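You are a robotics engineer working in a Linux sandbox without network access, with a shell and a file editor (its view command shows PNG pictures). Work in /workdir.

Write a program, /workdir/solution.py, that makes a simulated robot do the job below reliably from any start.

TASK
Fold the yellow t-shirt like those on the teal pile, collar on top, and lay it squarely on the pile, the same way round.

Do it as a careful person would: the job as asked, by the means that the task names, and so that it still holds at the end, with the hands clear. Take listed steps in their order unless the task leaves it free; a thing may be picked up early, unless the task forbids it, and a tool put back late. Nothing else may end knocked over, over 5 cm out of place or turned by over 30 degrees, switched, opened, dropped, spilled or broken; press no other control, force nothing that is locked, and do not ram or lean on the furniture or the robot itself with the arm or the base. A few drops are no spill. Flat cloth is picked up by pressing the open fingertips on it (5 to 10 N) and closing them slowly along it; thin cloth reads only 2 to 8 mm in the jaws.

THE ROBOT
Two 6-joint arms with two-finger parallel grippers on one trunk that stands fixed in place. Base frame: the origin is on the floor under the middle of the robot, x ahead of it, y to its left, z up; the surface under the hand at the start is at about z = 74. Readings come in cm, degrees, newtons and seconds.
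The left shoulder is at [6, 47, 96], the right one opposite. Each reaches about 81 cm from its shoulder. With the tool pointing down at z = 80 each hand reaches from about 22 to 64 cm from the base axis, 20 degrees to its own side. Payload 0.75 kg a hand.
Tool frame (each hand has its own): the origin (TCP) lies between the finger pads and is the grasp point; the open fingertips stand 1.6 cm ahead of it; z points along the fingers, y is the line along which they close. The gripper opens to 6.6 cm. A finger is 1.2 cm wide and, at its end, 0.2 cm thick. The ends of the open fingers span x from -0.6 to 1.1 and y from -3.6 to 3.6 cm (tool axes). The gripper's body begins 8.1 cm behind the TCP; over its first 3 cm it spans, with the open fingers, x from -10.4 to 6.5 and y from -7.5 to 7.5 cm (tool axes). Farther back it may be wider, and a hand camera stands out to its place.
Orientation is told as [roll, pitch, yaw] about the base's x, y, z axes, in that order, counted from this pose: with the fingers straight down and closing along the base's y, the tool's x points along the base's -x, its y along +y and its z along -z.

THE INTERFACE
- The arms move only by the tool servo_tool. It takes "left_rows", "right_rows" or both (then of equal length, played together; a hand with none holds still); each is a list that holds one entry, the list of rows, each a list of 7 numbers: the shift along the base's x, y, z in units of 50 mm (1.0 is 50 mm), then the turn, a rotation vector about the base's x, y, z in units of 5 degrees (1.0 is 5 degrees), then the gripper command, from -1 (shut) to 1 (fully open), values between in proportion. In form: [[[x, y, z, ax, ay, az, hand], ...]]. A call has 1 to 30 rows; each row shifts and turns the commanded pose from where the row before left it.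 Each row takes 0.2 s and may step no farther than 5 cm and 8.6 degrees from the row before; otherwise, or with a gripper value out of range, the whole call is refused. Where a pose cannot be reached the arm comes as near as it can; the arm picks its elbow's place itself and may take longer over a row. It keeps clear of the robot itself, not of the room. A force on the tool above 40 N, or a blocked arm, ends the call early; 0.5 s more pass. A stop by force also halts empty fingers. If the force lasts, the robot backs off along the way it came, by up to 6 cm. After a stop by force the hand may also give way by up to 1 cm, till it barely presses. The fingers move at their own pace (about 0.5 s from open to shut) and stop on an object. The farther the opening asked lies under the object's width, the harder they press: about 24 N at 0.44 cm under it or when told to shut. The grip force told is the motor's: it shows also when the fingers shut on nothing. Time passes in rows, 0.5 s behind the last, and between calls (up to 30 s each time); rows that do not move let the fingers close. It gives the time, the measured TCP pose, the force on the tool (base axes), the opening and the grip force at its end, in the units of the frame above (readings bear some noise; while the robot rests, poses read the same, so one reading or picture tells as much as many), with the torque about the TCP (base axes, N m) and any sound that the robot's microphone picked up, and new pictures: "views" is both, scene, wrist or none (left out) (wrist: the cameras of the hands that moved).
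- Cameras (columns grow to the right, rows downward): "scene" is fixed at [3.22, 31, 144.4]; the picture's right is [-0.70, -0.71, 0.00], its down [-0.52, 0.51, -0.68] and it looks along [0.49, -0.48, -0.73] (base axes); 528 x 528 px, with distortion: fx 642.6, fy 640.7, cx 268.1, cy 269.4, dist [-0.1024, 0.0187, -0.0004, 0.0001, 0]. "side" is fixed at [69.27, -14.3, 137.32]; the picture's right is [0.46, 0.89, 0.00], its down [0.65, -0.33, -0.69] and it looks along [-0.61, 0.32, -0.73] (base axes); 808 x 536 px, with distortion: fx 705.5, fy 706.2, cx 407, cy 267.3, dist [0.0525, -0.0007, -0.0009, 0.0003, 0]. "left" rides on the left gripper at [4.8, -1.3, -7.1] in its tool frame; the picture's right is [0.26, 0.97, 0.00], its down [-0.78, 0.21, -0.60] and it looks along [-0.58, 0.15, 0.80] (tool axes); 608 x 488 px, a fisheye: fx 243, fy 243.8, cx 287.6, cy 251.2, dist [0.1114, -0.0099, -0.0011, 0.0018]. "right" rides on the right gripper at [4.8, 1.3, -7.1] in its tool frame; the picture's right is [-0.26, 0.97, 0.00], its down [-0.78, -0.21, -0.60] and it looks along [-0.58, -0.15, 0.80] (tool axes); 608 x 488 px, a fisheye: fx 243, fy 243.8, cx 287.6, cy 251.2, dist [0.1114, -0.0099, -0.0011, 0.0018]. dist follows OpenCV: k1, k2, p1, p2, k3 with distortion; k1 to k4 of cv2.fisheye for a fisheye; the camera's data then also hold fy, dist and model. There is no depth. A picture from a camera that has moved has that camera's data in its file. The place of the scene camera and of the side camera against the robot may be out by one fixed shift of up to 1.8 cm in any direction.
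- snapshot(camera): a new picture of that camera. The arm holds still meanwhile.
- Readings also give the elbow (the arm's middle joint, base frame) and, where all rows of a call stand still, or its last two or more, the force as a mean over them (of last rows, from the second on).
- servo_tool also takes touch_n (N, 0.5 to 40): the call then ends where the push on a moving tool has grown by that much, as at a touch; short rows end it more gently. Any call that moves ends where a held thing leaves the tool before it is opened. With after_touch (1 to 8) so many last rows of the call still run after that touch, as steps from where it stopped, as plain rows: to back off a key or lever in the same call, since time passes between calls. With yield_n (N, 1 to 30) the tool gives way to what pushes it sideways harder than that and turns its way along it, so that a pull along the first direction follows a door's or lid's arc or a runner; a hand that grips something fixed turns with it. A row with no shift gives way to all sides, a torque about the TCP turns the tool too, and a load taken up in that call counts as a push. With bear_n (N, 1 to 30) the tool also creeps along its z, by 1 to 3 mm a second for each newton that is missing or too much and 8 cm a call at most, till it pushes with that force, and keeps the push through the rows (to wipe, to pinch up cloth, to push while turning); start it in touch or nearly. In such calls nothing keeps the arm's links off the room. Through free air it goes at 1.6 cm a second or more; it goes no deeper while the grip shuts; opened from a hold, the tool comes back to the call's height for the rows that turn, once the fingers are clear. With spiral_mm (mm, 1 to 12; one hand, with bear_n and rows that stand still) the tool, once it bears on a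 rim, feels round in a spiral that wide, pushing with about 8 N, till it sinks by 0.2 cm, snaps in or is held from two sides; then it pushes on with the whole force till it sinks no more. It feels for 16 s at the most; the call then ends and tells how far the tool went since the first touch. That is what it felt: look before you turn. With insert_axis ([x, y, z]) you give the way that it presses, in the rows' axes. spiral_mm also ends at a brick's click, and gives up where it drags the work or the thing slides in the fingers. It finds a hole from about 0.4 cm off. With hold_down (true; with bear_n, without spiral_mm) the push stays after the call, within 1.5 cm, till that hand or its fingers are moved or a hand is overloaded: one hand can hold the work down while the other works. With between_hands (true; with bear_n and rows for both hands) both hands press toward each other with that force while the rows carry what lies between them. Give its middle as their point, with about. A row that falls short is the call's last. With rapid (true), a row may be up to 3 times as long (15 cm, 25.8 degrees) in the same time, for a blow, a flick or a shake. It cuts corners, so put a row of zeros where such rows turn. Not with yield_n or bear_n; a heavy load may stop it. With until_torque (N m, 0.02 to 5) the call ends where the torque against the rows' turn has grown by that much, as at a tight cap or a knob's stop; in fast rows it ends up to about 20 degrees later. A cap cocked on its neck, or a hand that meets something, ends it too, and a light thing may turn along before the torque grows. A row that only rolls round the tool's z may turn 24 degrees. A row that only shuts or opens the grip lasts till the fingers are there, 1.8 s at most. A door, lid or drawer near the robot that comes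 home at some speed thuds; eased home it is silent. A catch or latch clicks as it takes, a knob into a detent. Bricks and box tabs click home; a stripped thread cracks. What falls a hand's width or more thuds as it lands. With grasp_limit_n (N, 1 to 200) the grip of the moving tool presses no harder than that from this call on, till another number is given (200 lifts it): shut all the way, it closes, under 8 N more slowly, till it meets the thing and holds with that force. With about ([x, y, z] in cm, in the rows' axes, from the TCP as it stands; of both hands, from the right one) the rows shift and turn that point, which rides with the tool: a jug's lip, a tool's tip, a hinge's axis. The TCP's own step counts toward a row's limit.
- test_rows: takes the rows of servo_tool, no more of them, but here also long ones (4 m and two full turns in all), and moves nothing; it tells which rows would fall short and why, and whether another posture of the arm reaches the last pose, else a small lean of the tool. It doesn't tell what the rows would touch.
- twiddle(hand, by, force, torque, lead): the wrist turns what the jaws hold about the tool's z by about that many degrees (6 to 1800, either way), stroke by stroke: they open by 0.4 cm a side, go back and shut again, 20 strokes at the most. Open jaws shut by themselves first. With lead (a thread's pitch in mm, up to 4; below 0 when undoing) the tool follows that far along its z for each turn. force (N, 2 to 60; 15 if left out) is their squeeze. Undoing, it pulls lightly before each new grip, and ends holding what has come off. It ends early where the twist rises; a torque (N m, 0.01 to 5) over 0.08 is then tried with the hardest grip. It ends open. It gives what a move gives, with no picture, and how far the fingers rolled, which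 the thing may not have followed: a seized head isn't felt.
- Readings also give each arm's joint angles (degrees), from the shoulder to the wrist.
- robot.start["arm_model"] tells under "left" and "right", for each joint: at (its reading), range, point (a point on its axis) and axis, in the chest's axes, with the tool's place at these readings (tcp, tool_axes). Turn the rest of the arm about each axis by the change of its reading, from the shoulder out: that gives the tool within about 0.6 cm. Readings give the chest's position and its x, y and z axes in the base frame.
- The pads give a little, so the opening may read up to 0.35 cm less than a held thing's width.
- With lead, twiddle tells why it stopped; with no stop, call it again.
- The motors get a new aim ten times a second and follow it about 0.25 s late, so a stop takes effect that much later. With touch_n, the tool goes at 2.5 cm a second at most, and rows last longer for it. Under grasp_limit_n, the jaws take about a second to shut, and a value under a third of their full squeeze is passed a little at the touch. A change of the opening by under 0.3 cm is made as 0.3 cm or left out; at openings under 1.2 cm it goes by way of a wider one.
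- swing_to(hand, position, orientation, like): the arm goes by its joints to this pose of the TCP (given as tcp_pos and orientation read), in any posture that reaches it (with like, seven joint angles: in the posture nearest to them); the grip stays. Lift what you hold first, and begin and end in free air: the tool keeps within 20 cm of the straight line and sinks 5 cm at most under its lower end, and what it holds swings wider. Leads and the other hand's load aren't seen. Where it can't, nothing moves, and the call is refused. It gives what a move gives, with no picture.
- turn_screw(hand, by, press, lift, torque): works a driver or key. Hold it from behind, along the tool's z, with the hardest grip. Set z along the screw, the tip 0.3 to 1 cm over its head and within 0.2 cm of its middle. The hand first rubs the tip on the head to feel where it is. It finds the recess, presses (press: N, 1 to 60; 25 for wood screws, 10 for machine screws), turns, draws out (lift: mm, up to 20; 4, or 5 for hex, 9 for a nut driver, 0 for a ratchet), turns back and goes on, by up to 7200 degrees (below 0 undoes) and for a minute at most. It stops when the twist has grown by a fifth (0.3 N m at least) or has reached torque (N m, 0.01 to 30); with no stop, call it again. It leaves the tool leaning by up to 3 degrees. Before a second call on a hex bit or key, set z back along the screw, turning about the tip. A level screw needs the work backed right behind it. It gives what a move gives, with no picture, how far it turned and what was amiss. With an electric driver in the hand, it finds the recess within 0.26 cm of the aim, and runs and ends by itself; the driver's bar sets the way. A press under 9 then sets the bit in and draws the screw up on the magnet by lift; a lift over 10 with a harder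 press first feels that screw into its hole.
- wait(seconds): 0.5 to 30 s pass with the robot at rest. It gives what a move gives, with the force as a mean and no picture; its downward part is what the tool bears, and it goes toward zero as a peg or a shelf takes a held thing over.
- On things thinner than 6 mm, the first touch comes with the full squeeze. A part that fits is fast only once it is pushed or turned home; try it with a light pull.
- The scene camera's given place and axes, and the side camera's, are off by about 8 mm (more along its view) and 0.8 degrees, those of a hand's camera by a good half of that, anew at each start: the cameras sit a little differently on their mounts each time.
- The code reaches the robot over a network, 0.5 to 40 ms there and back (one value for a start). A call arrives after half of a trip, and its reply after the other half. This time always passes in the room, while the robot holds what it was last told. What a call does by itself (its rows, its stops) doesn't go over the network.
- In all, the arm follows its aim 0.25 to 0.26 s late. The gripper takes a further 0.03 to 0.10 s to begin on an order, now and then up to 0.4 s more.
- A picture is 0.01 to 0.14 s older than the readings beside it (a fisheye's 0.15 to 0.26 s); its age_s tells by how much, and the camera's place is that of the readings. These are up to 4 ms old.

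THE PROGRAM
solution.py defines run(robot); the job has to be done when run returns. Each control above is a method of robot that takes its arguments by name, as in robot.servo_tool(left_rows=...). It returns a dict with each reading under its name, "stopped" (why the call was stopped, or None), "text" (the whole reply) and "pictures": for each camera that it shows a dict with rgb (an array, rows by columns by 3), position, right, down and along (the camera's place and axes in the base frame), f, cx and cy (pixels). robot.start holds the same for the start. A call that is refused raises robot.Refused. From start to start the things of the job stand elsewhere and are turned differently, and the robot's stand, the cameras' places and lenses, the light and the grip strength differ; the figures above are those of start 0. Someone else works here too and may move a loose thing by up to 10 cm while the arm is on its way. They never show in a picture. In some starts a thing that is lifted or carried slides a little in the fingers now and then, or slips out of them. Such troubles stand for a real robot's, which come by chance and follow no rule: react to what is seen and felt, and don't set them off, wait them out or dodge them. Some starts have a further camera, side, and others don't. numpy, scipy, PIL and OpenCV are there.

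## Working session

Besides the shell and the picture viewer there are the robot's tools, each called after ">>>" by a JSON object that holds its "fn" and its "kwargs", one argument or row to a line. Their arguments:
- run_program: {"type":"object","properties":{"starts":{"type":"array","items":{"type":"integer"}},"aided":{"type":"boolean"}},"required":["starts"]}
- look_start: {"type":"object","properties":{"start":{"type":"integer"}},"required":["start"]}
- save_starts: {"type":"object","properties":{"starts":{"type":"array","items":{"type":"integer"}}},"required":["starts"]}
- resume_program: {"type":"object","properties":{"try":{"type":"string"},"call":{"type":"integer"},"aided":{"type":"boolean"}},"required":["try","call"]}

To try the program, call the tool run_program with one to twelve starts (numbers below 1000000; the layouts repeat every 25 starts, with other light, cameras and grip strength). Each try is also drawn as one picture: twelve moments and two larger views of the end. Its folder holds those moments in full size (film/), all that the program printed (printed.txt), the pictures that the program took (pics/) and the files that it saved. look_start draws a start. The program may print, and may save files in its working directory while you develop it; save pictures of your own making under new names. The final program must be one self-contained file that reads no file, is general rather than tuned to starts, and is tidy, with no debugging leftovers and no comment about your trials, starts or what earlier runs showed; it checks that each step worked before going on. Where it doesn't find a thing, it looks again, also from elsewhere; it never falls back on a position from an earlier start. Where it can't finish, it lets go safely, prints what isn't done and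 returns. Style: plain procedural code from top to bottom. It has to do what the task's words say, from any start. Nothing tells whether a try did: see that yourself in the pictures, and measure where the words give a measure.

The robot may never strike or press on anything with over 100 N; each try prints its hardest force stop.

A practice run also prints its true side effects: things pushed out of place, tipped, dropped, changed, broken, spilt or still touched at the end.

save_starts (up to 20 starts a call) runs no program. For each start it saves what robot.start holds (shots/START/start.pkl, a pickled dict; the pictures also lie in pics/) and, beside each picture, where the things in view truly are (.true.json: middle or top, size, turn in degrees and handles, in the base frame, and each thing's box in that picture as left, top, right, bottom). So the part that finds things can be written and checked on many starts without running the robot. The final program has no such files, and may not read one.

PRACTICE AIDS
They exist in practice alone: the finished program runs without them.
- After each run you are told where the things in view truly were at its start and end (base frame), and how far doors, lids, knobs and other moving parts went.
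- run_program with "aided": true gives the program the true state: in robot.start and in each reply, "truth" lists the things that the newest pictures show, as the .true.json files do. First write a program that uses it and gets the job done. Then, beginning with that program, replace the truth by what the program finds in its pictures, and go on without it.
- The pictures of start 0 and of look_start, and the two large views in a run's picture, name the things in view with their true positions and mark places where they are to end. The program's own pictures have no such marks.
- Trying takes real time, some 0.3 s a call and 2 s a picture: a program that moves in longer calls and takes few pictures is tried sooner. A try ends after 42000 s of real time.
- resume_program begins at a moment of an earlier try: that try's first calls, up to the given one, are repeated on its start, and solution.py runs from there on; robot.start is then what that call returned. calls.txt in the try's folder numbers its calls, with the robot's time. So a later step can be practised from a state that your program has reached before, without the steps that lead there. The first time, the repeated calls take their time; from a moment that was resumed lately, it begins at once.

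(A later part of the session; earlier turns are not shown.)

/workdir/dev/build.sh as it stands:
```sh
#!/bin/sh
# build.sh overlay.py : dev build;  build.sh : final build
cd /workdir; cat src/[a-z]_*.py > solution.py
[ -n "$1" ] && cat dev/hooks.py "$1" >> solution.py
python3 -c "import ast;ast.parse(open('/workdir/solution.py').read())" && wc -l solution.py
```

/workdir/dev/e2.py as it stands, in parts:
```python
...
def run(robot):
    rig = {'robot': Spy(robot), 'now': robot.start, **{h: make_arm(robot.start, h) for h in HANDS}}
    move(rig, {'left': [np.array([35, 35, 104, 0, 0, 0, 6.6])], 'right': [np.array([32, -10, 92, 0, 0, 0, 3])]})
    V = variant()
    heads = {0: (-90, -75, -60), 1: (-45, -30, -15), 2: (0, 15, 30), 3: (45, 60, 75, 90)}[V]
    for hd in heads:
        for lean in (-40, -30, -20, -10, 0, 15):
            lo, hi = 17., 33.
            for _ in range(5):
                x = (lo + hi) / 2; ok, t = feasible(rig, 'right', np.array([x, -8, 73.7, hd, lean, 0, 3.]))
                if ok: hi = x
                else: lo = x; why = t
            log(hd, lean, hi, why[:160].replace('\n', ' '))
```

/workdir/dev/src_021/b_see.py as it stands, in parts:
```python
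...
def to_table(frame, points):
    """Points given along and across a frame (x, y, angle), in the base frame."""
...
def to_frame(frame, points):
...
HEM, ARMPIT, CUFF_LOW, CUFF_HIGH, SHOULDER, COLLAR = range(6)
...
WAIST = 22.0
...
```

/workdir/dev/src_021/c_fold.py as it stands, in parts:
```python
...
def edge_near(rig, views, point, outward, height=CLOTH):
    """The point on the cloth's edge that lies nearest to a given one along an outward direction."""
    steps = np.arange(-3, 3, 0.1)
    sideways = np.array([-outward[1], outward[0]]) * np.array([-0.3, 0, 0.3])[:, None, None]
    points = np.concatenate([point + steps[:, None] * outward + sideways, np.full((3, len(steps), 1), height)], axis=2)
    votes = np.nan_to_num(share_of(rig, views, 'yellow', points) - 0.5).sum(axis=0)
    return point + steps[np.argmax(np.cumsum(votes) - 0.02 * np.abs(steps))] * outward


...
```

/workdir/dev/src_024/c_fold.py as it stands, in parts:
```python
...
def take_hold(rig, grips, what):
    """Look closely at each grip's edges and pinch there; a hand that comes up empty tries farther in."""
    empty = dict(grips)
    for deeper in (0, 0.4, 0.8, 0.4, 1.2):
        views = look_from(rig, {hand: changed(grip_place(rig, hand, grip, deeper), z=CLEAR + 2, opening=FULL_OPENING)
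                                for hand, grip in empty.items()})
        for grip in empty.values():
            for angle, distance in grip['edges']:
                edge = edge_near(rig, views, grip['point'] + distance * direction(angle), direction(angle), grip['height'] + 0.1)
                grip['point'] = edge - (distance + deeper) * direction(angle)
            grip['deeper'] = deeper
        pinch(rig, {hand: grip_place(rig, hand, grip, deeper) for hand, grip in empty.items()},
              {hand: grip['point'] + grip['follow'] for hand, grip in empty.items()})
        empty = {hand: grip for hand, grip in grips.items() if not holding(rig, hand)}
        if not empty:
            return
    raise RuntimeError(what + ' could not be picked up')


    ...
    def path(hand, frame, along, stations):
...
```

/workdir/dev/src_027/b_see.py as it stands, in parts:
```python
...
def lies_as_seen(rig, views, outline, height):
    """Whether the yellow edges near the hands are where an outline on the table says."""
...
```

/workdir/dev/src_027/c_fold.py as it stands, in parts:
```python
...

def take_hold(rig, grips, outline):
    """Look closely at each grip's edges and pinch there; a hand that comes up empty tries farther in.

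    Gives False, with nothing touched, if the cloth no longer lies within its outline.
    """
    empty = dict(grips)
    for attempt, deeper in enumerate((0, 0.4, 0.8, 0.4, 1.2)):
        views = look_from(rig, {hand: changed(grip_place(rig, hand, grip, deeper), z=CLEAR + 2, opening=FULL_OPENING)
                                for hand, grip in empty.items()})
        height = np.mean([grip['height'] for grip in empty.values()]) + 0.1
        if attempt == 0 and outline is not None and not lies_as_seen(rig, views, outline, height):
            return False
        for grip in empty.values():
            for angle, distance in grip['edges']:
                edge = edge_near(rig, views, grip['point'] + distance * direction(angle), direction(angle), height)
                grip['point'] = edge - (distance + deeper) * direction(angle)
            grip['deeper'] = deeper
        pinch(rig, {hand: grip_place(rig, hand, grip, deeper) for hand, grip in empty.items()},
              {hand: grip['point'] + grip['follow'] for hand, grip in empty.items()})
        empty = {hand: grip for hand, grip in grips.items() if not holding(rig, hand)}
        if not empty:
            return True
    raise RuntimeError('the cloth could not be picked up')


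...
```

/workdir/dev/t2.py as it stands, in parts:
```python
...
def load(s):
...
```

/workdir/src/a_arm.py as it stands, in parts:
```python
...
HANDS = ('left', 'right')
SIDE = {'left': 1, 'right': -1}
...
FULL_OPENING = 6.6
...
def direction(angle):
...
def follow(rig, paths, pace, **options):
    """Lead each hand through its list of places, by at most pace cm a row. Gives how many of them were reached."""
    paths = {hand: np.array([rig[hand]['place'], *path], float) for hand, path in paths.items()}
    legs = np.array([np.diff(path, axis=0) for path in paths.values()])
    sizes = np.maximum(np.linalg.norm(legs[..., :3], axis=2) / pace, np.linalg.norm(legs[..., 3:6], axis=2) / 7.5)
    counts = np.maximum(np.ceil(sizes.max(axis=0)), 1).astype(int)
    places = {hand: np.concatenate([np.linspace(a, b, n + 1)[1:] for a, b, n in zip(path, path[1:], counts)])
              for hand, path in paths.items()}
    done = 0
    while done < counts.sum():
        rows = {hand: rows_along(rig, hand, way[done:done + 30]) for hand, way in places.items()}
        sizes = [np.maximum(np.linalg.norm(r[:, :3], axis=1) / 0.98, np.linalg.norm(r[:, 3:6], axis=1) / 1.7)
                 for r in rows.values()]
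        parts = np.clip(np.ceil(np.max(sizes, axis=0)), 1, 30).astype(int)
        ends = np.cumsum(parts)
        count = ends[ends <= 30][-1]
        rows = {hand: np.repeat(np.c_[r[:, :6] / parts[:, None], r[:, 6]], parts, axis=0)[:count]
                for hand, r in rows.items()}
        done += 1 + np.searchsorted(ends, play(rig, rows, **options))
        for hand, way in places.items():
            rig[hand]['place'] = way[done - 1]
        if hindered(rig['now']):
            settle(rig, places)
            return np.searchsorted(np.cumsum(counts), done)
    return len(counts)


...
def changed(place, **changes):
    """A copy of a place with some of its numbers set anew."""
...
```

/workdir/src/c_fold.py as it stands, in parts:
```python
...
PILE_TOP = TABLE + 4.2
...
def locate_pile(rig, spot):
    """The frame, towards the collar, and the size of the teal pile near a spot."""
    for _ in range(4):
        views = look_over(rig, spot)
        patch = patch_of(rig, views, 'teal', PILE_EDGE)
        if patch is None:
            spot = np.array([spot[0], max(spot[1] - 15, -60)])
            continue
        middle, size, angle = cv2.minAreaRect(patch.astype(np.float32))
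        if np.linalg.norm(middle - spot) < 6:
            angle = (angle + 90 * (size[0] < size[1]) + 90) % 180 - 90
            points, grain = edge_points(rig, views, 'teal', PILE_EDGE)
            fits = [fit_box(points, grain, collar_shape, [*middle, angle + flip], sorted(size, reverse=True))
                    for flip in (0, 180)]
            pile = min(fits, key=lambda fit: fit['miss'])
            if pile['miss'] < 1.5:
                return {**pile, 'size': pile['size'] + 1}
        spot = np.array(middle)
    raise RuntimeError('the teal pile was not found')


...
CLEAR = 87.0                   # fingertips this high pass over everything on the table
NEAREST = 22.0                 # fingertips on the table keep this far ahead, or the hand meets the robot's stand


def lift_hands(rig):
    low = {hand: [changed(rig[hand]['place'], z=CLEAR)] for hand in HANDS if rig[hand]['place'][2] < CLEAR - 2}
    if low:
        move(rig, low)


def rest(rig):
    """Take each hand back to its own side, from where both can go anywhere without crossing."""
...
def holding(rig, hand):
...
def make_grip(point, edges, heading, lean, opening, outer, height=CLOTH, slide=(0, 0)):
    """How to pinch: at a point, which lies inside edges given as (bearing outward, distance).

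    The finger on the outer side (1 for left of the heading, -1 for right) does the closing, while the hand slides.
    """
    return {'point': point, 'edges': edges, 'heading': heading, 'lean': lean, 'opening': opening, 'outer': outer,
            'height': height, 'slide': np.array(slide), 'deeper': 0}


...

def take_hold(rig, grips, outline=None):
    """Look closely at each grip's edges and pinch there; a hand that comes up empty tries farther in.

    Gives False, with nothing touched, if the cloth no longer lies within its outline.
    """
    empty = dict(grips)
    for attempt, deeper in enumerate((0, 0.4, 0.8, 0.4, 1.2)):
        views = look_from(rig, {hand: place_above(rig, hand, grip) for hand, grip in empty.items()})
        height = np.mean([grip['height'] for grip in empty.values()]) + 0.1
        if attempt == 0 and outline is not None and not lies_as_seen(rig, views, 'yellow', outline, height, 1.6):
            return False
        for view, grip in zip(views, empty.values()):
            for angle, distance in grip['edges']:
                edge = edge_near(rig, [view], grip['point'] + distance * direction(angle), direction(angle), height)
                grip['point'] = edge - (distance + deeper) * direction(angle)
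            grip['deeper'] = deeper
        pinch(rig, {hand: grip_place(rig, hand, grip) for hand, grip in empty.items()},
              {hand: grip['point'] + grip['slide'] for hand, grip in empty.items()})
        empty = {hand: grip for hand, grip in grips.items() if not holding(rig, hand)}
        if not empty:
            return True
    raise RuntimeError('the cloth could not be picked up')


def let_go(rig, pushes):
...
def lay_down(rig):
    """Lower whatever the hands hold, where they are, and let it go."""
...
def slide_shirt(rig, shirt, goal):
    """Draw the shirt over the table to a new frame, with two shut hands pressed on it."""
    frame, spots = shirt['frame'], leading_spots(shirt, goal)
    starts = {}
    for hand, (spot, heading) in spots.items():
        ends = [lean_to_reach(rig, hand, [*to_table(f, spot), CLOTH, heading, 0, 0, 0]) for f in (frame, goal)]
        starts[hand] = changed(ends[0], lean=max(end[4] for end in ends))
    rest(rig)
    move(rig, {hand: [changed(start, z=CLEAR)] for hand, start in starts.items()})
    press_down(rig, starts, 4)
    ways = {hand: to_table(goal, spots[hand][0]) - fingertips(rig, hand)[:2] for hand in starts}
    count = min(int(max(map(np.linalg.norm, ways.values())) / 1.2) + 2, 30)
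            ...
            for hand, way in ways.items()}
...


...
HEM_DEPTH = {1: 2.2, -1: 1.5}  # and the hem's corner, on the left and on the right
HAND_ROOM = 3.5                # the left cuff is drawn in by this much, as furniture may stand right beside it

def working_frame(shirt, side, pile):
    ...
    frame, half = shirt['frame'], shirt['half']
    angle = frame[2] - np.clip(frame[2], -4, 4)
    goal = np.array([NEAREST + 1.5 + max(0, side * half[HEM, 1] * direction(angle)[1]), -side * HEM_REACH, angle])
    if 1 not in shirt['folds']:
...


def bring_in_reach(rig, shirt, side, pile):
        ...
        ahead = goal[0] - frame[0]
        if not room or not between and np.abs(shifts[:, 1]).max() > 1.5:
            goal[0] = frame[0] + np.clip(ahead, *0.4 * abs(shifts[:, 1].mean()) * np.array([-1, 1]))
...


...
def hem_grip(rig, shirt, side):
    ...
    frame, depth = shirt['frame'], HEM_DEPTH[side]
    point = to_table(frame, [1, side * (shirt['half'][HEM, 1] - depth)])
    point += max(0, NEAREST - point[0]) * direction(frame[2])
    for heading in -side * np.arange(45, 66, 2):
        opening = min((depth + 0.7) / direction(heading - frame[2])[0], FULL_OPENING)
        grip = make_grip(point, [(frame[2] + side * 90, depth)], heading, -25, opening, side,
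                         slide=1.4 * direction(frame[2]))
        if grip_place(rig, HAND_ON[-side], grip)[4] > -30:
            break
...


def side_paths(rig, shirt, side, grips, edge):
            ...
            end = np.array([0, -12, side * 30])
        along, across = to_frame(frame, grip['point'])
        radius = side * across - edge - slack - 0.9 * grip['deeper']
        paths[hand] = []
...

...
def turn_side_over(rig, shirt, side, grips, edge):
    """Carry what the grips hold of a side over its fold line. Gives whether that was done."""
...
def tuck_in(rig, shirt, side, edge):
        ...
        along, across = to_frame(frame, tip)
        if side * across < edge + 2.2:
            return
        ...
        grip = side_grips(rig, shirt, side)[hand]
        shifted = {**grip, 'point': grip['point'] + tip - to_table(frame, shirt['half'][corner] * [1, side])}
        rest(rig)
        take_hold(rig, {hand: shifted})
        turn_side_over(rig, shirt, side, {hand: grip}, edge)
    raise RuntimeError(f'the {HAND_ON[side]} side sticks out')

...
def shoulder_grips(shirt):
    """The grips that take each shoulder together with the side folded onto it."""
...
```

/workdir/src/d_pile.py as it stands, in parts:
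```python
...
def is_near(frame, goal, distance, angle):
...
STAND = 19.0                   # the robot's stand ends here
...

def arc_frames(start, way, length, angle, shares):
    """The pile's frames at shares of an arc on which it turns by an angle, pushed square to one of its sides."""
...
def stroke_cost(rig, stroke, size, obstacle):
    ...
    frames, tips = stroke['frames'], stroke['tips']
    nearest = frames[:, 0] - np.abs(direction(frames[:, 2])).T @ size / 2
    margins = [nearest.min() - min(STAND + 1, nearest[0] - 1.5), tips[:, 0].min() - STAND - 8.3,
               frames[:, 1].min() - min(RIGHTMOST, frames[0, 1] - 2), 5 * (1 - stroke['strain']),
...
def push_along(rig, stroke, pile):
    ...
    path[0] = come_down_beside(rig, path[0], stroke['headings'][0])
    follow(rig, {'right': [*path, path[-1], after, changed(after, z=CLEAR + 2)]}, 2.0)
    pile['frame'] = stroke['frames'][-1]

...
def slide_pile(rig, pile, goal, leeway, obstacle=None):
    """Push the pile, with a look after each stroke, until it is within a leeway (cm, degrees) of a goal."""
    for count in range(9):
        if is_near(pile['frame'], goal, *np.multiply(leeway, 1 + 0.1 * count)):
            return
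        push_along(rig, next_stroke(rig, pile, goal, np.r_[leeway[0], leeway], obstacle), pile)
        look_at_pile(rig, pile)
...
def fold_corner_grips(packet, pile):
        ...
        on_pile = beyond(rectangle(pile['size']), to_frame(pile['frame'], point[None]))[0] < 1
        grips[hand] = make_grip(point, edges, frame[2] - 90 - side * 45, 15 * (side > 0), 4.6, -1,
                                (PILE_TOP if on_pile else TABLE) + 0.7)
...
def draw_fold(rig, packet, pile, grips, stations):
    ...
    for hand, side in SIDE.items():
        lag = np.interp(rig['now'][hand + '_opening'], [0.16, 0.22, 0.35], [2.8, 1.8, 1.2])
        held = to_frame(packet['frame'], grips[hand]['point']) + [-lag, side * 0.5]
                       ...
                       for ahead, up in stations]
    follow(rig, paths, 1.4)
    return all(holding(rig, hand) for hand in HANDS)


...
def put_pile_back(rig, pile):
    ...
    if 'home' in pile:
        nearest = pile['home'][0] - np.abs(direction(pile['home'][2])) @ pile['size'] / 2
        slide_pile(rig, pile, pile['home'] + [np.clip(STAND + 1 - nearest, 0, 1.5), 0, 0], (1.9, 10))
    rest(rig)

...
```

```bash
cd /workdir && cat > /tmp/j.py <<'E'
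import pickle,numpy as np,glob
exec(''.join(open(f).read() for f in sorted(glob.glob('/workdir/src/*.py'))))
np.set_printoptions(precision=1,suppress=True,linewidth=200)
L=pickle.load(open('dev/layouts.pkl','rb'))
for s in range(25):
    f,p=L[s]; print(s,f,p,round(p[0]-np.abs(direction(p[2]))@[22.9,18.9]/2,1))
E
python3 /tmp/j.py; for s in 112 115 118 120 122 133 134 135 141 144 429; do echo "== $s $(grep -c STROKE runs/036_start$s/log.txt) $(grep -E "^  teal" runs/036_start$s/log.txt | head -1) -> $(grep -E "^  teal" runs/036_start$s/log.txt | tail -1)" | sed -E 's/([0-9]\.[0-9])[0-9]+/\1/g'; done; grep -E "STROKE|PACKET end|^  teal" runs/036_start135/log.txt | cut -c1-200
```

```text
0 [19.1  4.   0.3] [ 37.1 -42.4   2. ] 25.3
1 [19.5 11.8 -3.8] [ 49.2 -30.9   4. ] 37.1
2 [19.2  6.5 -3.6] [ 39.9 -40.4 -19. ] 26.0
3 [19.5  1.7 -1.1] [ 42.5 -36.6  -1. ] 30.9
4 [19.   6.  -0.5] [ 35.4 -31.5  -9. ] 22.6
5 [19.1  1.5  0.3] [ 38.2 -38.4   2. ] 26.4
6 [20.4  6.3  0.5] [ 50.3 -36.5 -14. ] 36.9
7 [19.9  3.8 -4.7] [ 38.7 -39.4   9. ] 25.9
8 [19.6  6.5  4.8] [ 43.1 -33.2  -7. ] 30.6
9 [20.   5.8 -5.5] [ 46.7 -40.4  29. ] 32.1
10 [19.4 -1.3  0.3] [ 29.7 -39.9   2. ] 17.9
11 [20.3  5.9  2. ] [ 39.9 -30.  -10. ] 27.0
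12 [21.   7.2  3.3] [ 49.  -35.8 -15. ] 35.5
13 [21.6  8.3 -1.6] [ 36.3 -34.7 -19. ] 22.4
14 [18.4 -1.7  1.4] [ 40.8 -47.   17. ] 27.1
15 [19.  -1.7  3.4] [ 36.6 -46.7 -20. ] 22.6
16 [22.8  5.5 -0.3] [ 41.7 -33.2 -20. ] 27.7
17 [19.  -4.7  3. ] [ 44.9 -43.3 -26. ] 30.5
18 [22.  11.8 -7.3] [ 46.6 -31.8 -18. ] 32.8
19 [20.1 10.9  6.3] [ 35.7 -31.8  35. ] 20.9
20 [20.4  4.7 -0.6] [ 50.8 -39.5  21. ] 36.7
21 [20.9  7.1 -6.5] [ 35.8 -42.1  10. ] 22.9
22 [19.6  6.7 -5.2] [ 38.7 -39.8  13. ] 25.4
23 [18.3  2.2 -0.7] [ 41.4 -46.9 -13. ] 28.1
24 [19.8  7.   0.9] [ 35.1 -33.6 -28. ] 20.6
== 112 4   teal [([49.0, -35.8], -15.0), ([49.7, -36.9], -17.0)] ->   teal [([49.7, -35.6], -10.0), ([50.1, -36.1], -9.0)]
== 115 4   teal [([36.6, -46.7], -20.0), ([37.2, -47.5], -22.0)] ->   teal [([35.6, -46.6], -19.0), ([36.6, -46.8], -20.0)]
== 118 4   teal [([46.6, -31.8], -18.0), ([47.2, -32.7], -20.0)] ->   teal [([45.5, -32.0], -16.0), ([46.6, -32.7], -16.0)]
== 120 4   teal [([50.8, -39.5], 21.0), ([52.1, -39.7], 19.0)] ->   teal [([51.4, -39.7], 21.0), ([51.9, -39.5], 19.0)]
== 122 4   teal [([38.7, -39.8], 13.0), ([40.0, -39.7], 11.0)] ->   teal [([38.1, -39.7], 12.0), ([39.7, -38.6], 11.0)]
== 133 4   teal [([43.1, -33.2], -7.0), ([43.9, -34.7], -10.0)] ->   teal [([42.9, -33.5], -7.0), ([44.5, -34.7], -7.0)]
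== 134 4   teal [([46.7, -40.4], 29.0), ([47.9, -40.9], 27.0)] ->   teal [([46.6, -40.8], 28.0), ([47.3, -40.6], 27.0)]
== 135 5   teal [([29.7, -39.9], 2.0), ([30.9, -40.6], 0.0)] ->   teal [([30.1, -39.8], 1.0), ([32.1, -39.6], 1.0)]
== 141 4   teal [([41.7, -33.2], -20.0), ([42.3, -34.0], -22.0)] ->   teal [([41.2, -32.6], -18.0), ([42.2, -33.2], -19.0)]
== 144 5   teal [([35.7, -31.8], 35.0), ([36.9, -32.2], 32.0)] ->   teal [([35.9, -31.2], 36.0), ([36.2, -31.3], 35.0)]
== 429 4   teal [([35.4, -31.5], -9.0), ([36.3, -33.0], -11.0)] ->   teal [([35.5, -31.6], -2.0), ([36.5, -31.7], -2.0)]
  teal [([29.7, -39.9], 2.0), ([30.9, -40.6], 0.0)]
  teal [([29.7, -39.9], 2.0), ([30.9, -40.6], 0.0)]
  teal []
  teal [([29.7, -39.9], 2.0), ([30.9, -40.6], 0.0)]
STROKE [ 29.67 -40.23   3.11] [ 33.15 -61.67  15.34] 0.08 [ 28.35 -28.06] -87
  teal [([33.1, -59.9], 13.0), ([34.4, -58.9], 12.0)]
STROKE [ 32.67 -60.22  14.05] [ 37.12 -38.22 -36.95] 0.31 [ 33.13 -72.7 ] 104
  teal [([38.2, -38.4], -38.0), ([38.8, -39.2], -38.0)]
STROKE [ 37.91 -38.58 -36.61] [ 39.1  -22.96  27.9 ] 0.54 [ 34.29 -51.12] 53
  teal [([40.1, -22.0], 29.0), ([41.3, -22.0], 29.0)]
  teal [([39.8, -22.2], 30.0), ([41.3, -22.0], 29.0)]
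  teal [([39.7, -22.2], 30.0), ([41.3, -22.0], 29.0)]
PACKET end1 {'frame': array([ 38.59, -22.64,  34.78]), 'size': array([21.8 , 19.43]), 'miss': np.float64(0.7860819014147427)} rel [-0.3  0.5] 4.5
  teal [([39.7, -22.2], 30.0), ([41.3, -22.0], 29.0)]
STROKE [ 39.1  -22.92  30.26] [ 44.36 -39.81   4.31] 0.2 [ 34.42 -11.5 ] -60
PACKET end2 {'frame': array([ 43.86, -39.5 ,   6.58]), 'size': array([21.71, 19.16]), 'miss': np.float64(0.6200251188818099)}
  teal [([45.0, -39.4], 2.0), ([47.1, -39.2], 1.0)]
STROKE [ 44.18 -40.     2.07] [ 31.17 -40.38   1.27] 0.01 [ 59.53 -39.52] 182
PACKET end3 {'frame': array([ 28.7 , -39.78,   5.86]), 'size': array([21.93, 19.06]), 'miss': np.float64(0.7681458669700715)}
  teal [([30.1, -39.8], 1.0), ([32.1, -39.6], 1.0)]
```

```bash
cd /workdir && cat dev/t22.py; python3 dev/t22.py 036; python3 dev/t22.py 031
```

```text
import sys, pickle, glob; sys.path.insert(0, '/workdir')
exec(open('/workdir/solution.py').read().split('# ======== DEV')[0])
np.set_printoptions(precision=1, suppress=True)
for folder in sorted(sum((glob.glob(f'runs/{r}_start*') for r in sys.argv[1:]), [])):
    out = []
    for name in ('top1_1', 'top2_1'):
        try: d = pickle.load(open(f'{folder}/{name}.pkl', 'rb'))
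        except FileNotFoundError: continue
        rig, views, shirt = d['rig'], d['views'], d['shirt']; edge = d['pile'].get('size', [0, 18.9])[1] / 2
        patch = to_frame(shirt['frame'], patch_of(rig, views, 'yellow', CLOTH + 0.3))
        for side in shirt['folds']:
            o = side * patch[:, 1] - edge
            out.append(f"{name[:4]} {side:+d} " + ' '.join(f'{o[(patch[:, 0] > a) & (patch[:, 0] <= b)].max():4.1f}' for a, b in ((-5, 12), (12, 26), (26, 50))))
    print(folder[5:], round(edge, 1), ' | '.join(out))
036_start112 9.4 top1 -1 -0.3 -0.5 -1.4 | top2 -1  0.3  0.2 -0.4 | top2 +1 -0.7  0.1 -0.0
036_start115 9.5 top1 +1  2.3 -0.9 -1.2 | top2 +1  3.1 -0.8 -1.7 | top2 -1  0.4  0.9 -0.2
036_start118 9.5 top1 -1  0.2  0.6 -0.5 | top2 -1  0.7  0.6 -0.2 | top2 +1 -0.5  0.1 -0.7
036_start120 9.5 top1 -1 -0.3 -0.2 -0.7 | top2 -1  0.3  0.2 -0.5 | top2 +1 -0.3 -0.1 -0.8
036_start122 9.4 top1 -1 -0.4 -0.2 -1.2 | top2 -1  0.2  0.2 -0.2 | top2 +1  0.3 -0.1 -0.9
036_start131 9.4 top1 -1 -0.5 -0.2 -0.7 | top2 -1 -0.1 -0.1 -1.0 | top2 +1 -1.3 -0.4 -0.5
036_start133 9.3 top1 -1 -0.4 -0.8 -1.3 | top2 -1  0.1 -0.1 -0.1 | top2 +1  0.1  0.1 -0.3
036_start134 9.4 top1 -1  0.6 -0.1 -1.0 | top2 -1  0.3 -0.1 -0.5 | top2 +1 -0.0 -0.1 -1.2
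036_start135 9.3 top1 +1 -0.2 -0.3 -0.8 | top2 +1  0.1 -0.1 -0.7 | top2 -1 -0.6 -0.0 -0.7
036_start141 9.5 top1 -1 -1.8 -0.2 -0.8 | top2 -1 -0.9 -0.3 -0.8 | top2 +1  0.0 -0.0 -0.6
036_start144 9.5 top1 -1 -1.6 -1.1 -1.4 | top2 -1 -0.6 -0.2 -0.2 | top2 +1  0.2  0.3  0.1
036_start429 9.5 top1 -1 -0.1 -0.0 -0.3 | top2 -1  0.4  0.3  0.2 | top2 +1  0.5  0.3 -0.2
031_start100 9.4 top1 -1 -0.7 -0.1 -1.0 | top2 -1 -0.3 -0.0 -0.9 | top2 +1 -0.9 -0.6 -1.0
031_start102 9.5 top1 -1  0.1  0.2 -0.6 | top2 -1  0.7  0.6 -0.5 | top2 +1 -1.3 -0.4 -0.7
031_start105 9.4 top1 -1 -1.0 -0.2 -0.5 | top2 -1 -0.2 -0.2 -0.7 | top2 +1 -0.1 -0.1 -0.6
031_start106 9.3 top1 -1 -1.4 -0.9 -0.9 | top2 -1 -1.0 -0.6  0.3 | top2 +1  0.3  0.2 -0.3
031_start107 9.3 top1 -1 -0.9 -0.3  0.0 | top2 -1 -0.3 -0.2 -0.4 | top2 +1  0.2  0.3 -0.8
031_start108 9.5 top1 -1  0.1  0.1 -0.6 | top2 -1  1.2  0.5 -0.1 | top2 +1  4.4 -0.0 -0.5
031_start109 9.4 top1 -1 -0.4 -0.4 -0.9 | top2 -1  0.8  0.6 -0.4 | top2 +1  0.2 -0.4 -0.9
031_start111 9.4 top1 -1 -1.3 -0.1 -0.3 | top2 -1 -0.5  0.3  0.2 | top2 +1 -0.9 -0.1 -0.4
031_start113 9.4 top1 -1 -0.5 -0.3 -1.0 | top2 -1  0.2  0.2 -0.3 | top2 +1 -0.4  0.1 -0.4
031_start114 9.5 top1 +1 -0.5 -0.1 -0.6 | top2 +1  0.1 -0.0 -0.2 | top2 -1 -0.9  0.2 -0.5
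031_start116 9.5 top1 -1 -1.2 -0.5 -0.6 | top2 -1 -0.4 -0.2 -0.4 | top2 +1 -0.0 -0.2 -0.3
031_start123 9.4 top1 -1 -1.8 -1.6 -2.2 | top2 -1 -1.3 -0.8 -1.2 | top2 +1  0.0  0.0 -0.0
```

```bash
cd /workdir && python3 - <<'E'
import re
p='src/c_fold.py'; s=open(p).read()
def rep(a,b):
    global s
    assert s.count(a)==1,(s.count(a),a); s=s.replace(a,b)
rep("""NEAREST = 22.0                 # fingertips on the table keep this far ahead, or the hand meets the robot's stand

""","""NEAREST = 22.0                 # fingertips on the table keep this far ahead, or the hand meets the robot's stand
FARTHEST = 74.0                # and they get no farther than this from their shoulder


def overreach(rig, hand, point):
    return np.linalg.norm(point - rig[hand]['points'][1, :2]) - FARTHEST

""")
rep("""    return {'point': point, 'edges': edges, 'heading': heading, 'lean': lean, 'opening': opening, 'outer': outer,
            'height': height, 'slide': np.array(slide), 'deeper': 0}""","""    return {'aim': point, 'point': point, 'edges': edges, 'heading': heading, 'lean': lean, 'opening': opening,
            'outer': outer, 'height': height, 'slide': np.array(slide), 'deeper': 0}""")
rep("""    Gives False, with nothing touched, if the cloth no longer lies within its outline.
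""","""    Gives False, with both hands empty, if the cloth no longer lies within its outline or a hand gets no hold.
""")
rep("""        if attempt == 0 and outline is not None and not lies_as_seen(rig, views, 'yellow', outline, height, 1.6):
            return False
""","""        if len(empty) == 2 and not lies_as_seen(rig, views, 'yellow', outline, height, 1.6):
            return False
""")
rep("for attempt, deeper in enumerate((0, 0.4, 0.8, 0.4, 1.2)):","for deeper in (0, 0.4, 0.8, 0.4, 1.2):")
rep("def take_hold(rig, grips, outline=None):","def take_hold(rig, grips, outline):")
rep("""            grip['deeper'] = deeper
""","""            grip['point'][0], grip['deeper'] = max(grip['point'][0], NEAREST), deeper
""")
rep("""            return True
    raise RuntimeError('the cloth could not be picked up')
""","""            return True
    lay_down(rig)
    return False
""")
rep("""    for hand, (spot, heading) in spots.items():
        ends =""","""    for hand, (spot, heading) in spots.items():
        while spot[0] > WAIST and max(overreach(rig, hand, to_table(f, spot)) for f in (frame, goal)) > -1.5:
            spot[0] -= 0.5
        ends =""")
rep("""    angle = frame[2] - np.clip(frame[2], -4, 4)
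""","""    angle = np.sign(frame[2]) * max(0, abs(frame[2]) - SLIDE_TURN[len(shirt['folds'])])
""")
rep("""HAND_ROOM = 3.5 ""","""SLIDE_TURN = (4, 8)            # one slide turns the shirt no more than this, with no side or one side folded
HAND_ROOM = 3.5 """)
rep("""        if not room or not between and np.abs(shifts[:, 1]).max() > 1.5:""","""        if not room or abs(frame[2]) > 9 or not between and np.abs(shifts[:, 1]).max() > 1.5:""")
rep("""    point = to_table(frame, [1, side * (shirt['half'][HEM, 1] - depth)])
    point += max(0, NEAREST - point[0]) * direction(frame[2])
    for heading in -side * np.arange(45, 66, 2):
        opening = min((depth + 0.7) / direction(heading - frame[2])[0], FULL_OPENING)
        grip = make_grip(point, [(frame[2] + side * 90, depth)], heading, -25, opening, side,
                         slide=1.4 * direction(frame[2]))
""","""    point = to_table(frame, [1, side * (shirt['half'][HEM, 1] - depth)])
    edges = [(frame[2] + 180, 1), (frame[2] + side * 90, depth)]
    for heading in -side * np.arange(45, 66, 2):
        opening = min((depth + 0.7) / direction(heading - frame[2])[0], FULL_OPENING)
        grip = make_grip(point, edges * 2, heading, -25, opening, side, slide=1.4 * direction(frame[2]))
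""")
rep("""        along, across = to_frame(frame, grip['point'])
        radius""","""        along, across = to_frame(frame, grip['aim']) - [0, side * grip['deeper']]
        radius""")
rep("""        if side * across < edge + 2.2:""","""        if side * across < edge + 1.5:""")
rep("""        shifted = {**grip, 'point': grip['point'] + tip - to_table(frame, shirt['half'][corner] * [1, side])}
        rest(rig)
        take_hold(rig, {hand: shifted})
        turn_side_over(rig, shirt, side, {hand: grip}, edge)
""","""        grip['point'] = grip['aim'] + tip - to_table(frame, shirt['half'][corner] * [1, side])
        rest(rig)
        if take_hold(rig, {hand: grip}, shirt['outline']):
            turn_side_over(rig, shirt, side, {hand: grip}, edge)
""")
rep("""    for _ in range(4):
        frame, grips = shirt['frame'], shoulder_grips(shirt)
        pushes = {hand: 3 * direction(frame[2] + side * 165) for hand, side in SIDE.items()}
        if take_hold(""","""    for _ in range(5):
        frame, grips = shirt['frame'], shoulder_grips(shirt)
        pushes = {hand: 3 * direction(frame[2] + side * 165) for hand, side in SIDE.items()}
        if max(overreach(rig, hand, grip['point']) for hand, grip in grips.items()) > 0 or frame[0] < NEAREST - 1:
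            slide_shirt(rig, shirt, np.array([NEAREST + 1, 0, 0]))
        elif take_hold(""")
open(p,'w').write(s)

p='src/b_see.py'; s=open(p).read()
rep("""    \"\"\"The point on the yellow cloth's edge that lies nearest to a given one along an outward direction.\"\"\"""","""    \"\"\"Where a line in an outward direction leaves the yellow cloth, near a point; that point if it meets none.\"\"\"""")
rep("""    return point + steps[np.argmax(np.cumsum(votes) - 0.02 * np.abs(steps))] * outward
""","""    last = np.argmax(np.cumsum(votes) - 0.02 * np.abs(steps))
    return point + steps[last] * outward if last else point
""")
open(p,'w').write(s)

p='src/d_pile.py'; s=open(p).read()
rep("""def arc_frames(""","""def near_edge(frames, size):
    \"\"\"How far ahead of the robot the pile begins, in one frame or in each of several.\"\"\"
    return frames[..., 0] - np.abs(direction(frames[..., 2])).T @ size / 2


def arc_frames(""")
rep("""    nearest = frames[:, 0] - np.abs(direction(frames[:, 2])).T @ size / 2
""","""    nearest = near_edge(frames, size)
""")
rep("""    follow(rig, {'right': [*path, path[-1], after, changed(after, z=CLEAR + 2)]}, 2.0)
""","""    if follow(rig, {'right': [*path, path[-1]]}, 2.0) > len(path):
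        follow(rig, {'right': [after, changed(after, z=PILE_TOP + 3)]}, 1.0)
""")
rep("""        if is_near(pile['frame'], goal, *np.multiply(leeway, 1 + 0.1 * count)):
            return
""","""        clear = near_edge(pile['frame'], pile['size']) > STAND
        if clear and is_near(pile['frame'], goal, *np.multiply(leeway, 1 + 0.1 * count)):
            return
""")
rep("""    \"\"\"Push the pile, with a look after each stroke, until it is within a leeway (cm, degrees) of a goal.\"\"\"""","""    \"\"\"Push the pile, looking after each stroke, until it is within a leeway of a goal and clear of the stand.\"\"\"""")
rep("15 * (side > 0), 4.6, -1,","20 * (side > 0), 4.6, -1,")
rep("[2.8, 1.8, 1.2]","[2.5, 1.5, 0.9]")
rep("""    follow(rig, paths, 1.4)
    return all(holding(rig, hand) for hand in HANDS)
""","""    done = 0
    for _ in range(3):
        done += follow(rig, {hand: path[done:] for hand, path in paths.items()}, 1.4)
        if done == len(stations) or not all(holding(rig, hand) for hand in HANDS):
            break
    return all(holding(rig, hand) for hand in HANDS)
""")
rep("""        nearest = pile['home'][0] - np.abs(direction(pile['home'][2])) @ pile['size'] / 2
        slide_pile(rig, pile, pile['home'] + [np.clip(STAND + 1 - nearest, 0, 1.5), 0, 0], (1.9, 10))
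""","""        short = np.clip(STAND + 2.5 - near_edge(pile['home'], pile['size']), 0, 2.3)
        slide_pile(rig, pile, pile['home'] + [short, 0, 0], (1.9 - 0.25 * short, 10))
""")
open(p,'w').write(s)
E
grep -n "attempt" src/c_fold.py; dev/build.sh && python3 dev/lint.py x | grep -v "^unused"
```

```text
281:    for attempt in range(6):
289:        elif not -1.5 < ahead < (0.9 if attempt < 2 else 2):
1253 solution.py
never used ['ARMPIT', 'run']
long []
```

>>> {"fn": "run_program", "kwargs": {
  "starts": [206,210,215,204,221,217,219,224,214,201,209,208]
}}

```text
start 206: the program ran to its end; ended at 367 s after 235 calls; force stops 0; side effects: none; picture: runs/037_start206/film.png
truly, at the start (base frame, cm): yellow t-shirt middle [43.5, 6.5, 74.2], its own corners (two of the hem, then the upper outer ends) [[20.5, -10.3, 74.2], [20.2, 22.9, 74.2], [54.8, 31.8, 74.3], [55.2, -18.6, 74.3]], the middle of its top edge [63.8, 6.7, 74.2], 100% lying open; folded teal t-shirt middle [50.3, -36.5, 77.1], turned -104.0 degrees; folded teal t-shirt middle [51.0, -37.7, 75.0], turned -107.0 degrees
truly, at the end (base frame, cm): yellow t-shirt middle [48.8, -36.0, 79.3], its own corners (two of the hem, then the upper outer ends) [[60.8, -34.8, 78.9], [60.1, -41.6, 79.3], [47.1, -31.8, 79.0], [50.8, -41.5, 80.2]], the middle of its top edge [58.3, -37.4, 79.1], 29% lying open; folded teal t-shirt middle [50.9, -36.6, 77.1], turned -104.0 degrees; folded teal t-shirt middle [51.0, -37.2, 75.0], turned -103.0 degrees
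The shirt is folded to 21.7 x 18.6 cm and lies on the pile, turned by 4 degrees, its edges within 1.3 cm of the pile's.

start 210: the program ran to its end; ended at 419 s after 262 calls; force stops 0; side effects: none; picture: runs/037_start210/film.png
truly, at the start (base frame, cm): yellow t-shirt middle [42.5, -1.2, 74.2], its own corners (two of the hem, then the upper outer ends) [[19.5, -18.0, 74.2], [19.2, 15.3, 74.2], [53.8, 24.1, 74.3], [54.2, -26.3, 74.3]], the middle of its top edge [62.8, -1.1, 74.2], 100% lying open; folded teal t-shirt middle [29.7, -39.9, 77.1], turned -88.0 degrees; folded teal t-shirt middle [30.9, -40.6, 75.0], turned -90.0 degrees
truly, at the end (base frame, cm): yellow t-shirt middle [30.0, -39.9, 79.3], its own corners (two of the hem, then the upper outer ends) [[42.3, -35.9, 79.4], [41.4, -43.6, 79.6], [31.1, -33.6, 80.0], [30.8, -43.6, 79.0]], the middle of its top edge [38.8, -40.2, 79.0], 28% lying open; folded teal t-shirt middle [32.6, -40.1, 77.1], turned -88.0 degrees; folded teal t-shirt middle [34.1, -40.0, 75.0], turned -89.0 degrees
The shirt is folded to 22.6 x 18.5 cm and lies on the pile, turned by -0 degrees, its edges within 0.6 cm of the pile's.

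start 215: the program ran to its end; ended at 341 s after 225 calls; force stops 0; side effects: none; picture: runs/037_start215/film.png
truly, at the start (base frame, cm): yellow t-shirt middle [42.1, -0.4, 74.2], its own corners (two of the hem, then the upper outer ends) [[20.0, -18.4, 74.2], [18.0, 14.9, 74.2], [52.1, 25.5, 74.3], [55.1, -24.9, 74.3]], the middle of its top edge [62.4, 0.8, 74.2], 100% lying open; folded teal t-shirt middle [36.6, -46.7, 77.1], turned -110.0 degrees; folded teal t-shirt middle [37.2, -47.5, 75.0], turned -112.0 degrees
truly, at the end (base frame, cm): yellow t-shirt middle [34.7, -45.9, 79.2], its own corners (two of the hem, then the upper outer ends) [[44.8, -47.4, 79.0], [44.0, -53.5, 79.1], [39.4, -43.7, 80.3], [34.2, -47.3, 78.6]], the middle of its top edge [44.4, -48.7, 78.9], 29% lying open; folded teal t-shirt middle [35.0, -46.3, 77.1], turned -109.0 degrees; folded teal t-shirt middle [36.7, -46.6, 75.0], turned -111.0 degrees
The shirt is folded to 21.6 x 20.6 cm and lies on the pile, turned by 2 degrees, its edges within 1.6 cm of the pile's.

start 204: the program ran to its end; ended at 315 s after 210 calls; force stops 0; side effects: none; picture: runs/037_start204/film.png
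truly, at the start (base frame, cm): yellow t-shirt middle [42.1, 5.8, 74.2], its own corners (two of the hem, then the upper outer ends) [[18.8, -10.7, 74.2], [19.1, 22.6, 74.2], [53.8, 30.9, 74.3], [53.4, -19.5, 74.3]], the middle of its top edge [62.4, 5.6, 74.2], 100% lying open; folded teal t-shirt middle [35.4, -31.5, 77.1], turned -99.0 degrees; folded teal t-shirt middle [36.3, -33.0, 75.0], turned -101.0 degrees
truly, at the end (base frame, cm): yellow t-shirt middle [33.3, -30.7, 79.2], its own corners (two of the hem, then the upper outer ends) [[43.8, -26.1, 78.8], [44.3, -33.3, 79.2], [33.9, -28.0, 78.7], [36.3, -34.5, 79.5]], the middle of its top edge [43.4, -30.7, 78.7], 29% lying open; folded teal t-shirt middle [34.8, -31.2, 77.1], turned -91.0 degrees; folded teal t-shirt middle [36.3, -31.1, 75.0], turned -92.0 degrees
The shirt is folded to 21.3 x 20.1 cm and lies on the pile, turned by 4 degrees, its edges within 1.5 cm of the pile's.

start 221: the program ran to its end; ended at 325 s after 211 calls; force stops 0; side effects: none; picture: runs/037_start221/film.png
truly, at the start (base frame, cm): yellow t-shirt middle [43.9, 4.4, 74.2], its own corners (two of the hem, then the upper outer ends) [[19.0, -9.5, 74.2], [22.8, 23.6, 74.2], [58.2, 28.2, 74.3], [52.4, -22.0, 74.3]], the middle of its top edge [64.1, 2.1, 74.2], 100% lying open; folded teal t-shirt middle [35.8, -42.1, 77.1], turned -80.0 degrees
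truly, at the end (base frame, cm): yellow t-shirt middle [33.7, -41.7, 79.3], its own corners (two of the hem, then the upper outer ends) [[44.1, -34.1, 79.6], [45.4, -41.5, 80.0], [32.3, -37.3, 79.1], [37.5, -46.2, 80.3]], the middle of its top edge [43.1, -39.9, 79.3], 29% lying open; folded teal t-shirt middle [35.2, -41.7, 77.1], turned -77.0 degrees; folded teal t-shirt middle [36.7, -40.7, 75.0], turned -79.0 degrees
The shirt is folded to 22.3 x 19.1 cm and lies on the pile, turned by 4 degrees, its edges within 1.0 cm of the pile's.

start 217: the program ran to its end; ended at 342 s after 225 calls; force stops 0; side effects: none; picture: runs/037_start217/film.png
truly, at the start (base frame, cm): yellow t-shirt middle [42.1, -3.5, 74.2], its own corners (two of the hem, then the upper outer ends) [[19.9, -21.3, 74.2], [18.1, 11.9, 74.2], [52.2, 22.3, 74.3], [54.7, -28.0, 74.2]], the middle of its top edge [62.4, -2.4, 74.2], 100% lying open; folded teal t-shirt middle [44.9, -43.3, 77.1], turned -116.0 degrees; folded teal t-shirt middle [45.4, -44.0, 75.0], turned -118.0 degrees
truly, at the end (base frame, cm): yellow t-shirt middle [43.0, -42.7, 79.3], its own corners (two of the hem, then the upper outer ends) [[55.3, -42.8, 79.2], [51.6, -50.8, 79.2], [48.1, -39.9, 80.1], [40.6, -42.1, 78.8]], the middle of its top edge [52.1, -47.0, 78.7], 29% lying open; folded teal t-shirt middle [44.3, -43.6, 77.1], turned -117.0 degrees; folded teal t-shirt middle [45.3, -43.4, 75.0], turned -117.0 degrees
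The shirt is folded to 21.5 x 19.8 cm and lies on the pile, turned by 2 degrees, its edges within 1.2 cm of the pile's.

start 219: the program ran to its end; ended at 444 s after 271 calls; force stops 0; side effects: none; picture: runs/037_start219/film.png
truly, at the start (base frame, cm): yellow t-shirt middle [43.1, 13.5, 74.2], its own corners (two of the hem, then the upper outer ends) [[21.9, -5.6, 74.2], [18.3, 27.5, 74.2], [51.7, 39.8, 74.3], [57.3, -10.4, 74.3]], the middle of its top edge [63.3, 15.7, 74.2], 100% lying open; folded teal t-shirt middle [35.7, -31.8, 77.1], turned -55.0 degrees; folded teal t-shirt middle [36.9, -32.2, 75.0], turned -58.0 degrees; stand mixer middle [80.0, 68.0, 105.2], turned 90.0 degrees
truly, at the end (base frame, cm): yellow t-shirt middle [35.5, -30.9, 79.1], its own corners (two of the hem, then the upper outer ends) [[43.0, -21.4, 78.5], [47.6, -29.5, 78.4], [33.8, -27.0, 78.9], [40.7, -33.4, 79.6]], the middle of its top edge [44.4, -26.1, 78.7], 28% lying open; folded teal t-shirt middle [34.0, -32.2, 77.1], turned -57.0 degrees; folded teal t-shirt middle [35.9, -31.4, 75.0], turned -62.0 degrees
The shirt is folded to 20.6 x 19.5 cm and lies on the pile, turned by 6 degrees, its edges within 1.6 cm of the pile's.

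start 224: the program ran to its end; ended at 347 s after 225 calls; force stops 0; side effects: none; picture: runs/037_start224/film.png
truly, at the start (base frame, cm): yellow t-shirt middle [42.9, 7.4, 74.2], its own corners (two of the hem, then the upper outer ends) [[20.0, -9.6, 74.2], [19.5, 23.7, 74.2], [54.0, 32.8, 74.3], [54.8, -17.6, 74.3]], the middle of its top edge [63.2, 7.7, 74.2], 100% lying open; folded teal t-shirt middle [35.1, -33.6, 77.1], turned -118.0 degrees; folded teal t-shirt middle [35.5, -34.3, 75.0], turned -120.0 degrees
truly, at the end (base frame, cm): yellow t-shirt middle [35.0, -32.4, 79.3], its own corners (two of the hem, then the upper outer ends) [[45.2, -36.0, 79.2], [42.4, -40.5, 79.0], [35.9, -30.2, 78.6], [36.5, -35.7, 79.3]], the middle of its top edge [43.0, -37.3, 78.9], 29% lying open; folded teal t-shirt middle [36.7, -33.7, 77.1], turned -119.0 degrees; folded teal t-shirt middle [37.6, -33.8, 75.0], turned -120.0 degrees
The shirt is folded to 22.1 x 20.6 cm and lies on the pile, turned by -1 degrees, its edges within 1.3 cm of the pile's.

start 214: the program ran to its end; ended at 366 s after 241 calls; force stops 0; side effects: none; picture: runs/037_start214/film.png
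truly, at the start (base frame, cm): yellow t-shirt middle [41.5, -1.2, 74.2], its own corners (two of the hem, then the upper outer ends) [[18.7, -18.4, 74.2], [18.0, 14.9, 74.2], [52.4, 24.3, 74.3], [53.6, -26.2, 74.3]], the middle of its top edge [61.8, -0.7, 74.2], 100% lying open; folded teal t-shirt middle [40.8, -47.0, 77.1], turned -73.0 degrees; folded teal t-shirt middle [42.1, -47.0, 75.0], turned -76.0 degrees
truly, at the end (base frame, cm): yellow t-shirt middle [37.4, -45.7, 79.3], its own corners (two of the hem, then the upper outer ends) [[46.4, -36.4, 79.2], [54.0, -50.4, 78.3], [38.4, -42.1, 80.1], [36.1, -48.0, 78.9]], the middle of its top edge [46.3, -44.3, 78.9], 31% lying open; folded teal t-shirt middle [39.7, -46.1, 77.1], turned -79.0 degrees; folded teal t-shirt middle [40.8, -44.7, 75.0], turned -80.0 degrees
The shirt is folded to 22.7 x 20.6 cm and lies on the pile, turned by 9 degrees, its edges within 2.9 cm of the pile's.
Not done: its size and edges are not all within 2.5 cm of those of the pile.

start 201: the program ran to its end; ended at 361 s after 244 calls; force stops 0; side effects: none; picture: runs/037_start201/film.png
truly, at the start (base frame, cm): yellow t-shirt middle [42.6, 10.3, 74.2], its own corners (two of the hem, then the upper outer ends) [[18.4, -4.8, 74.2], [20.6, 28.4, 74.2], [55.7, 34.7, 74.3], [52.4, -15.7, 74.3]], the middle of its top edge [62.8, 8.9, 74.2], 100% lying open; folded teal t-shirt middle [49.2, -30.9, 77.1], turned -86.0 degrees; folded teal t-shirt middle [50.6, -31.5, 75.0], turned -89.0 degrees
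truly, at the end (base frame, cm): yellow t-shirt middle [47.7, -31.4, 79.4], its own corners (two of the hem, then the upper outer ends) [[58.6, -22.1, 79.2], [60.0, -32.8, 79.7], [46.3, -29.2, 78.6], [50.1, -36.5, 81.0]], the middle of its top edge [56.2, -31.7, 79.8], 30% lying open; folded teal t-shirt middle [49.8, -31.5, 77.1], turned -87.0 degrees; folded teal t-shirt middle [50.3, -30.7, 75.0], turned -85.0 degrees
The shirt is folded to 22.5 x 20.1 cm and lies on the pile, turned by 8 degrees, its edges within 2.3 cm of the pile's.

start 209: the program ran to its end; ended at 322 s after 220 calls; force stops 0; side effects: none; picture: runs/037_start209/film.png
truly, at the start (base frame, cm): yellow t-shirt middle [43.0, 3.5, 74.2], its own corners (two of the hem, then the upper outer ends) [[18.3, -10.8, 74.2], [21.6, 22.4, 74.2], [56.9, 27.5, 74.3], [52.0, -22.7, 74.3]], the middle of its top edge [63.2, 1.6, 74.2], 100% lying open; folded teal t-shirt middle [46.7, -40.4, 77.1], turned -61.0 degrees; folded teal t-shirt middle [47.9, -40.9, 75.0], turned -63.0 degrees
truly, at the end (base frame, cm): yellow t-shirt middle [51.4, 2.7, 75.2], its own corners (two of the hem, then the upper outer ends) [[55.8, 14.1, 76.2], [61.3, 10.0, 75.9], [47.8, 3.0, 74.6], [53.7, 0.8, 75.5]], the middle of its top edge [57.6, 8.3, 74.6], 29% lying open; folded teal t-shirt middle [46.7, -40.4, 77.1], turned -61.0 degrees; folded teal t-shirt middle [47.9, -40.9, 75.0], turned -63.0 degrees
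Not done: folding the shirt onto the pile, since the pile could not be slid to its place.

start 208: the program ran to its end; ended at 335 s after 225 calls; force stops 0; side effects: none; picture: runs/037_start208/film.png
truly, at the start (base frame, cm): yellow t-shirt middle [42.7, 8.5, 74.2], its own corners (two of the hem, then the upper outer ends) [[21.0, -10.1, 74.2], [18.2, 23.1, 74.2], [52.0, 34.6, 74.3], [56.2, -15.7, 74.3]], the middle of its top edge [62.9, 10.1, 74.2], 100% lying open; folded teal t-shirt middle [43.1, -33.2, 77.1], turned -97.0 degrees; folded teal t-shirt middle [43.9, -34.7, 75.0], turned -100.0 degrees
truly, at the end (base frame, cm): yellow t-shirt middle [40.7, -32.8, 79.3], its own corners (two of the hem, then the upper outer ends) [[52.0, -30.3, 79.5], [51.6, -37.7, 79.2], [40.3, -29.8, 78.6], [43.6, -37.0, 79.7]], the middle of its top edge [50.4, -33.5, 78.8], 28% lying open; folded teal t-shirt middle [42.1, -33.3, 77.1], turned -98.0 degrees; folded teal t-shirt middle [43.1, -34.1, 75.0], turned -99.0 degrees
The shirt is folded to 21.7 x 19.7 cm and lies on the pile, turned by 2 degrees, its edges within 1.3 cm of the pile's.
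```

```bash
cd /workdir && cp -r src dev/src_037; ls runs/037_start214 runs/037_start214/film; ls runs/037_start214/pics | tail -12; ls runs/037_start214/pics | wc -l; cat runs/037_start214/pics/$(ls runs/037_start214/pics | grep json | tail -1); head -12 runs/037_start214/calls.txt
```

```text
runs/037_start214:
calls.txt
film
film.png
pics
printed.txt
solution.py

runs/037_start214/film:
00_0s.png
01_23s.png
02_40s.png
03_64s.png
04_80s.png
05_106s.png
06_129s.png
07_161s.png
08_192s.png
09_256s.png
10_303s.png
11_366s.png
260_right.json
260_right.png
262_right.json
262_right.png
265_right.json
265_right.png
274_right.json
274_right.png
276_right.json
276_right.png
278_right.json
278_right.png
164
{"position": [46.01, -42.34, 106.24], "right": [0.613, -0.7883, 0.0525], "down": [-0.6482, -0.4638, 0.604], "along": [-0.4517, -0.4043, -0.7953], "f": 243.0, "cx": 287.6, "cy": 251.2, "fy": 243.8, "dist": [0.1114, -0.0099, -0.0011, 0.0018], "model": "fisheye", "age_s": 0.178}1 1.3 s servo_tool
2 1.3 s snapshot
3 1.3 s snapshot
4 3.1 s servo_tool
5 3.1 s snapshot
6 3.2 s snapshot
7 6.2 s servo_tool
8 6.2 s snapshot
9 6.2 s snapshot
10 8.2 s servo_tool
11 8.2 s snapshot
12 8.3 s snapshot
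```

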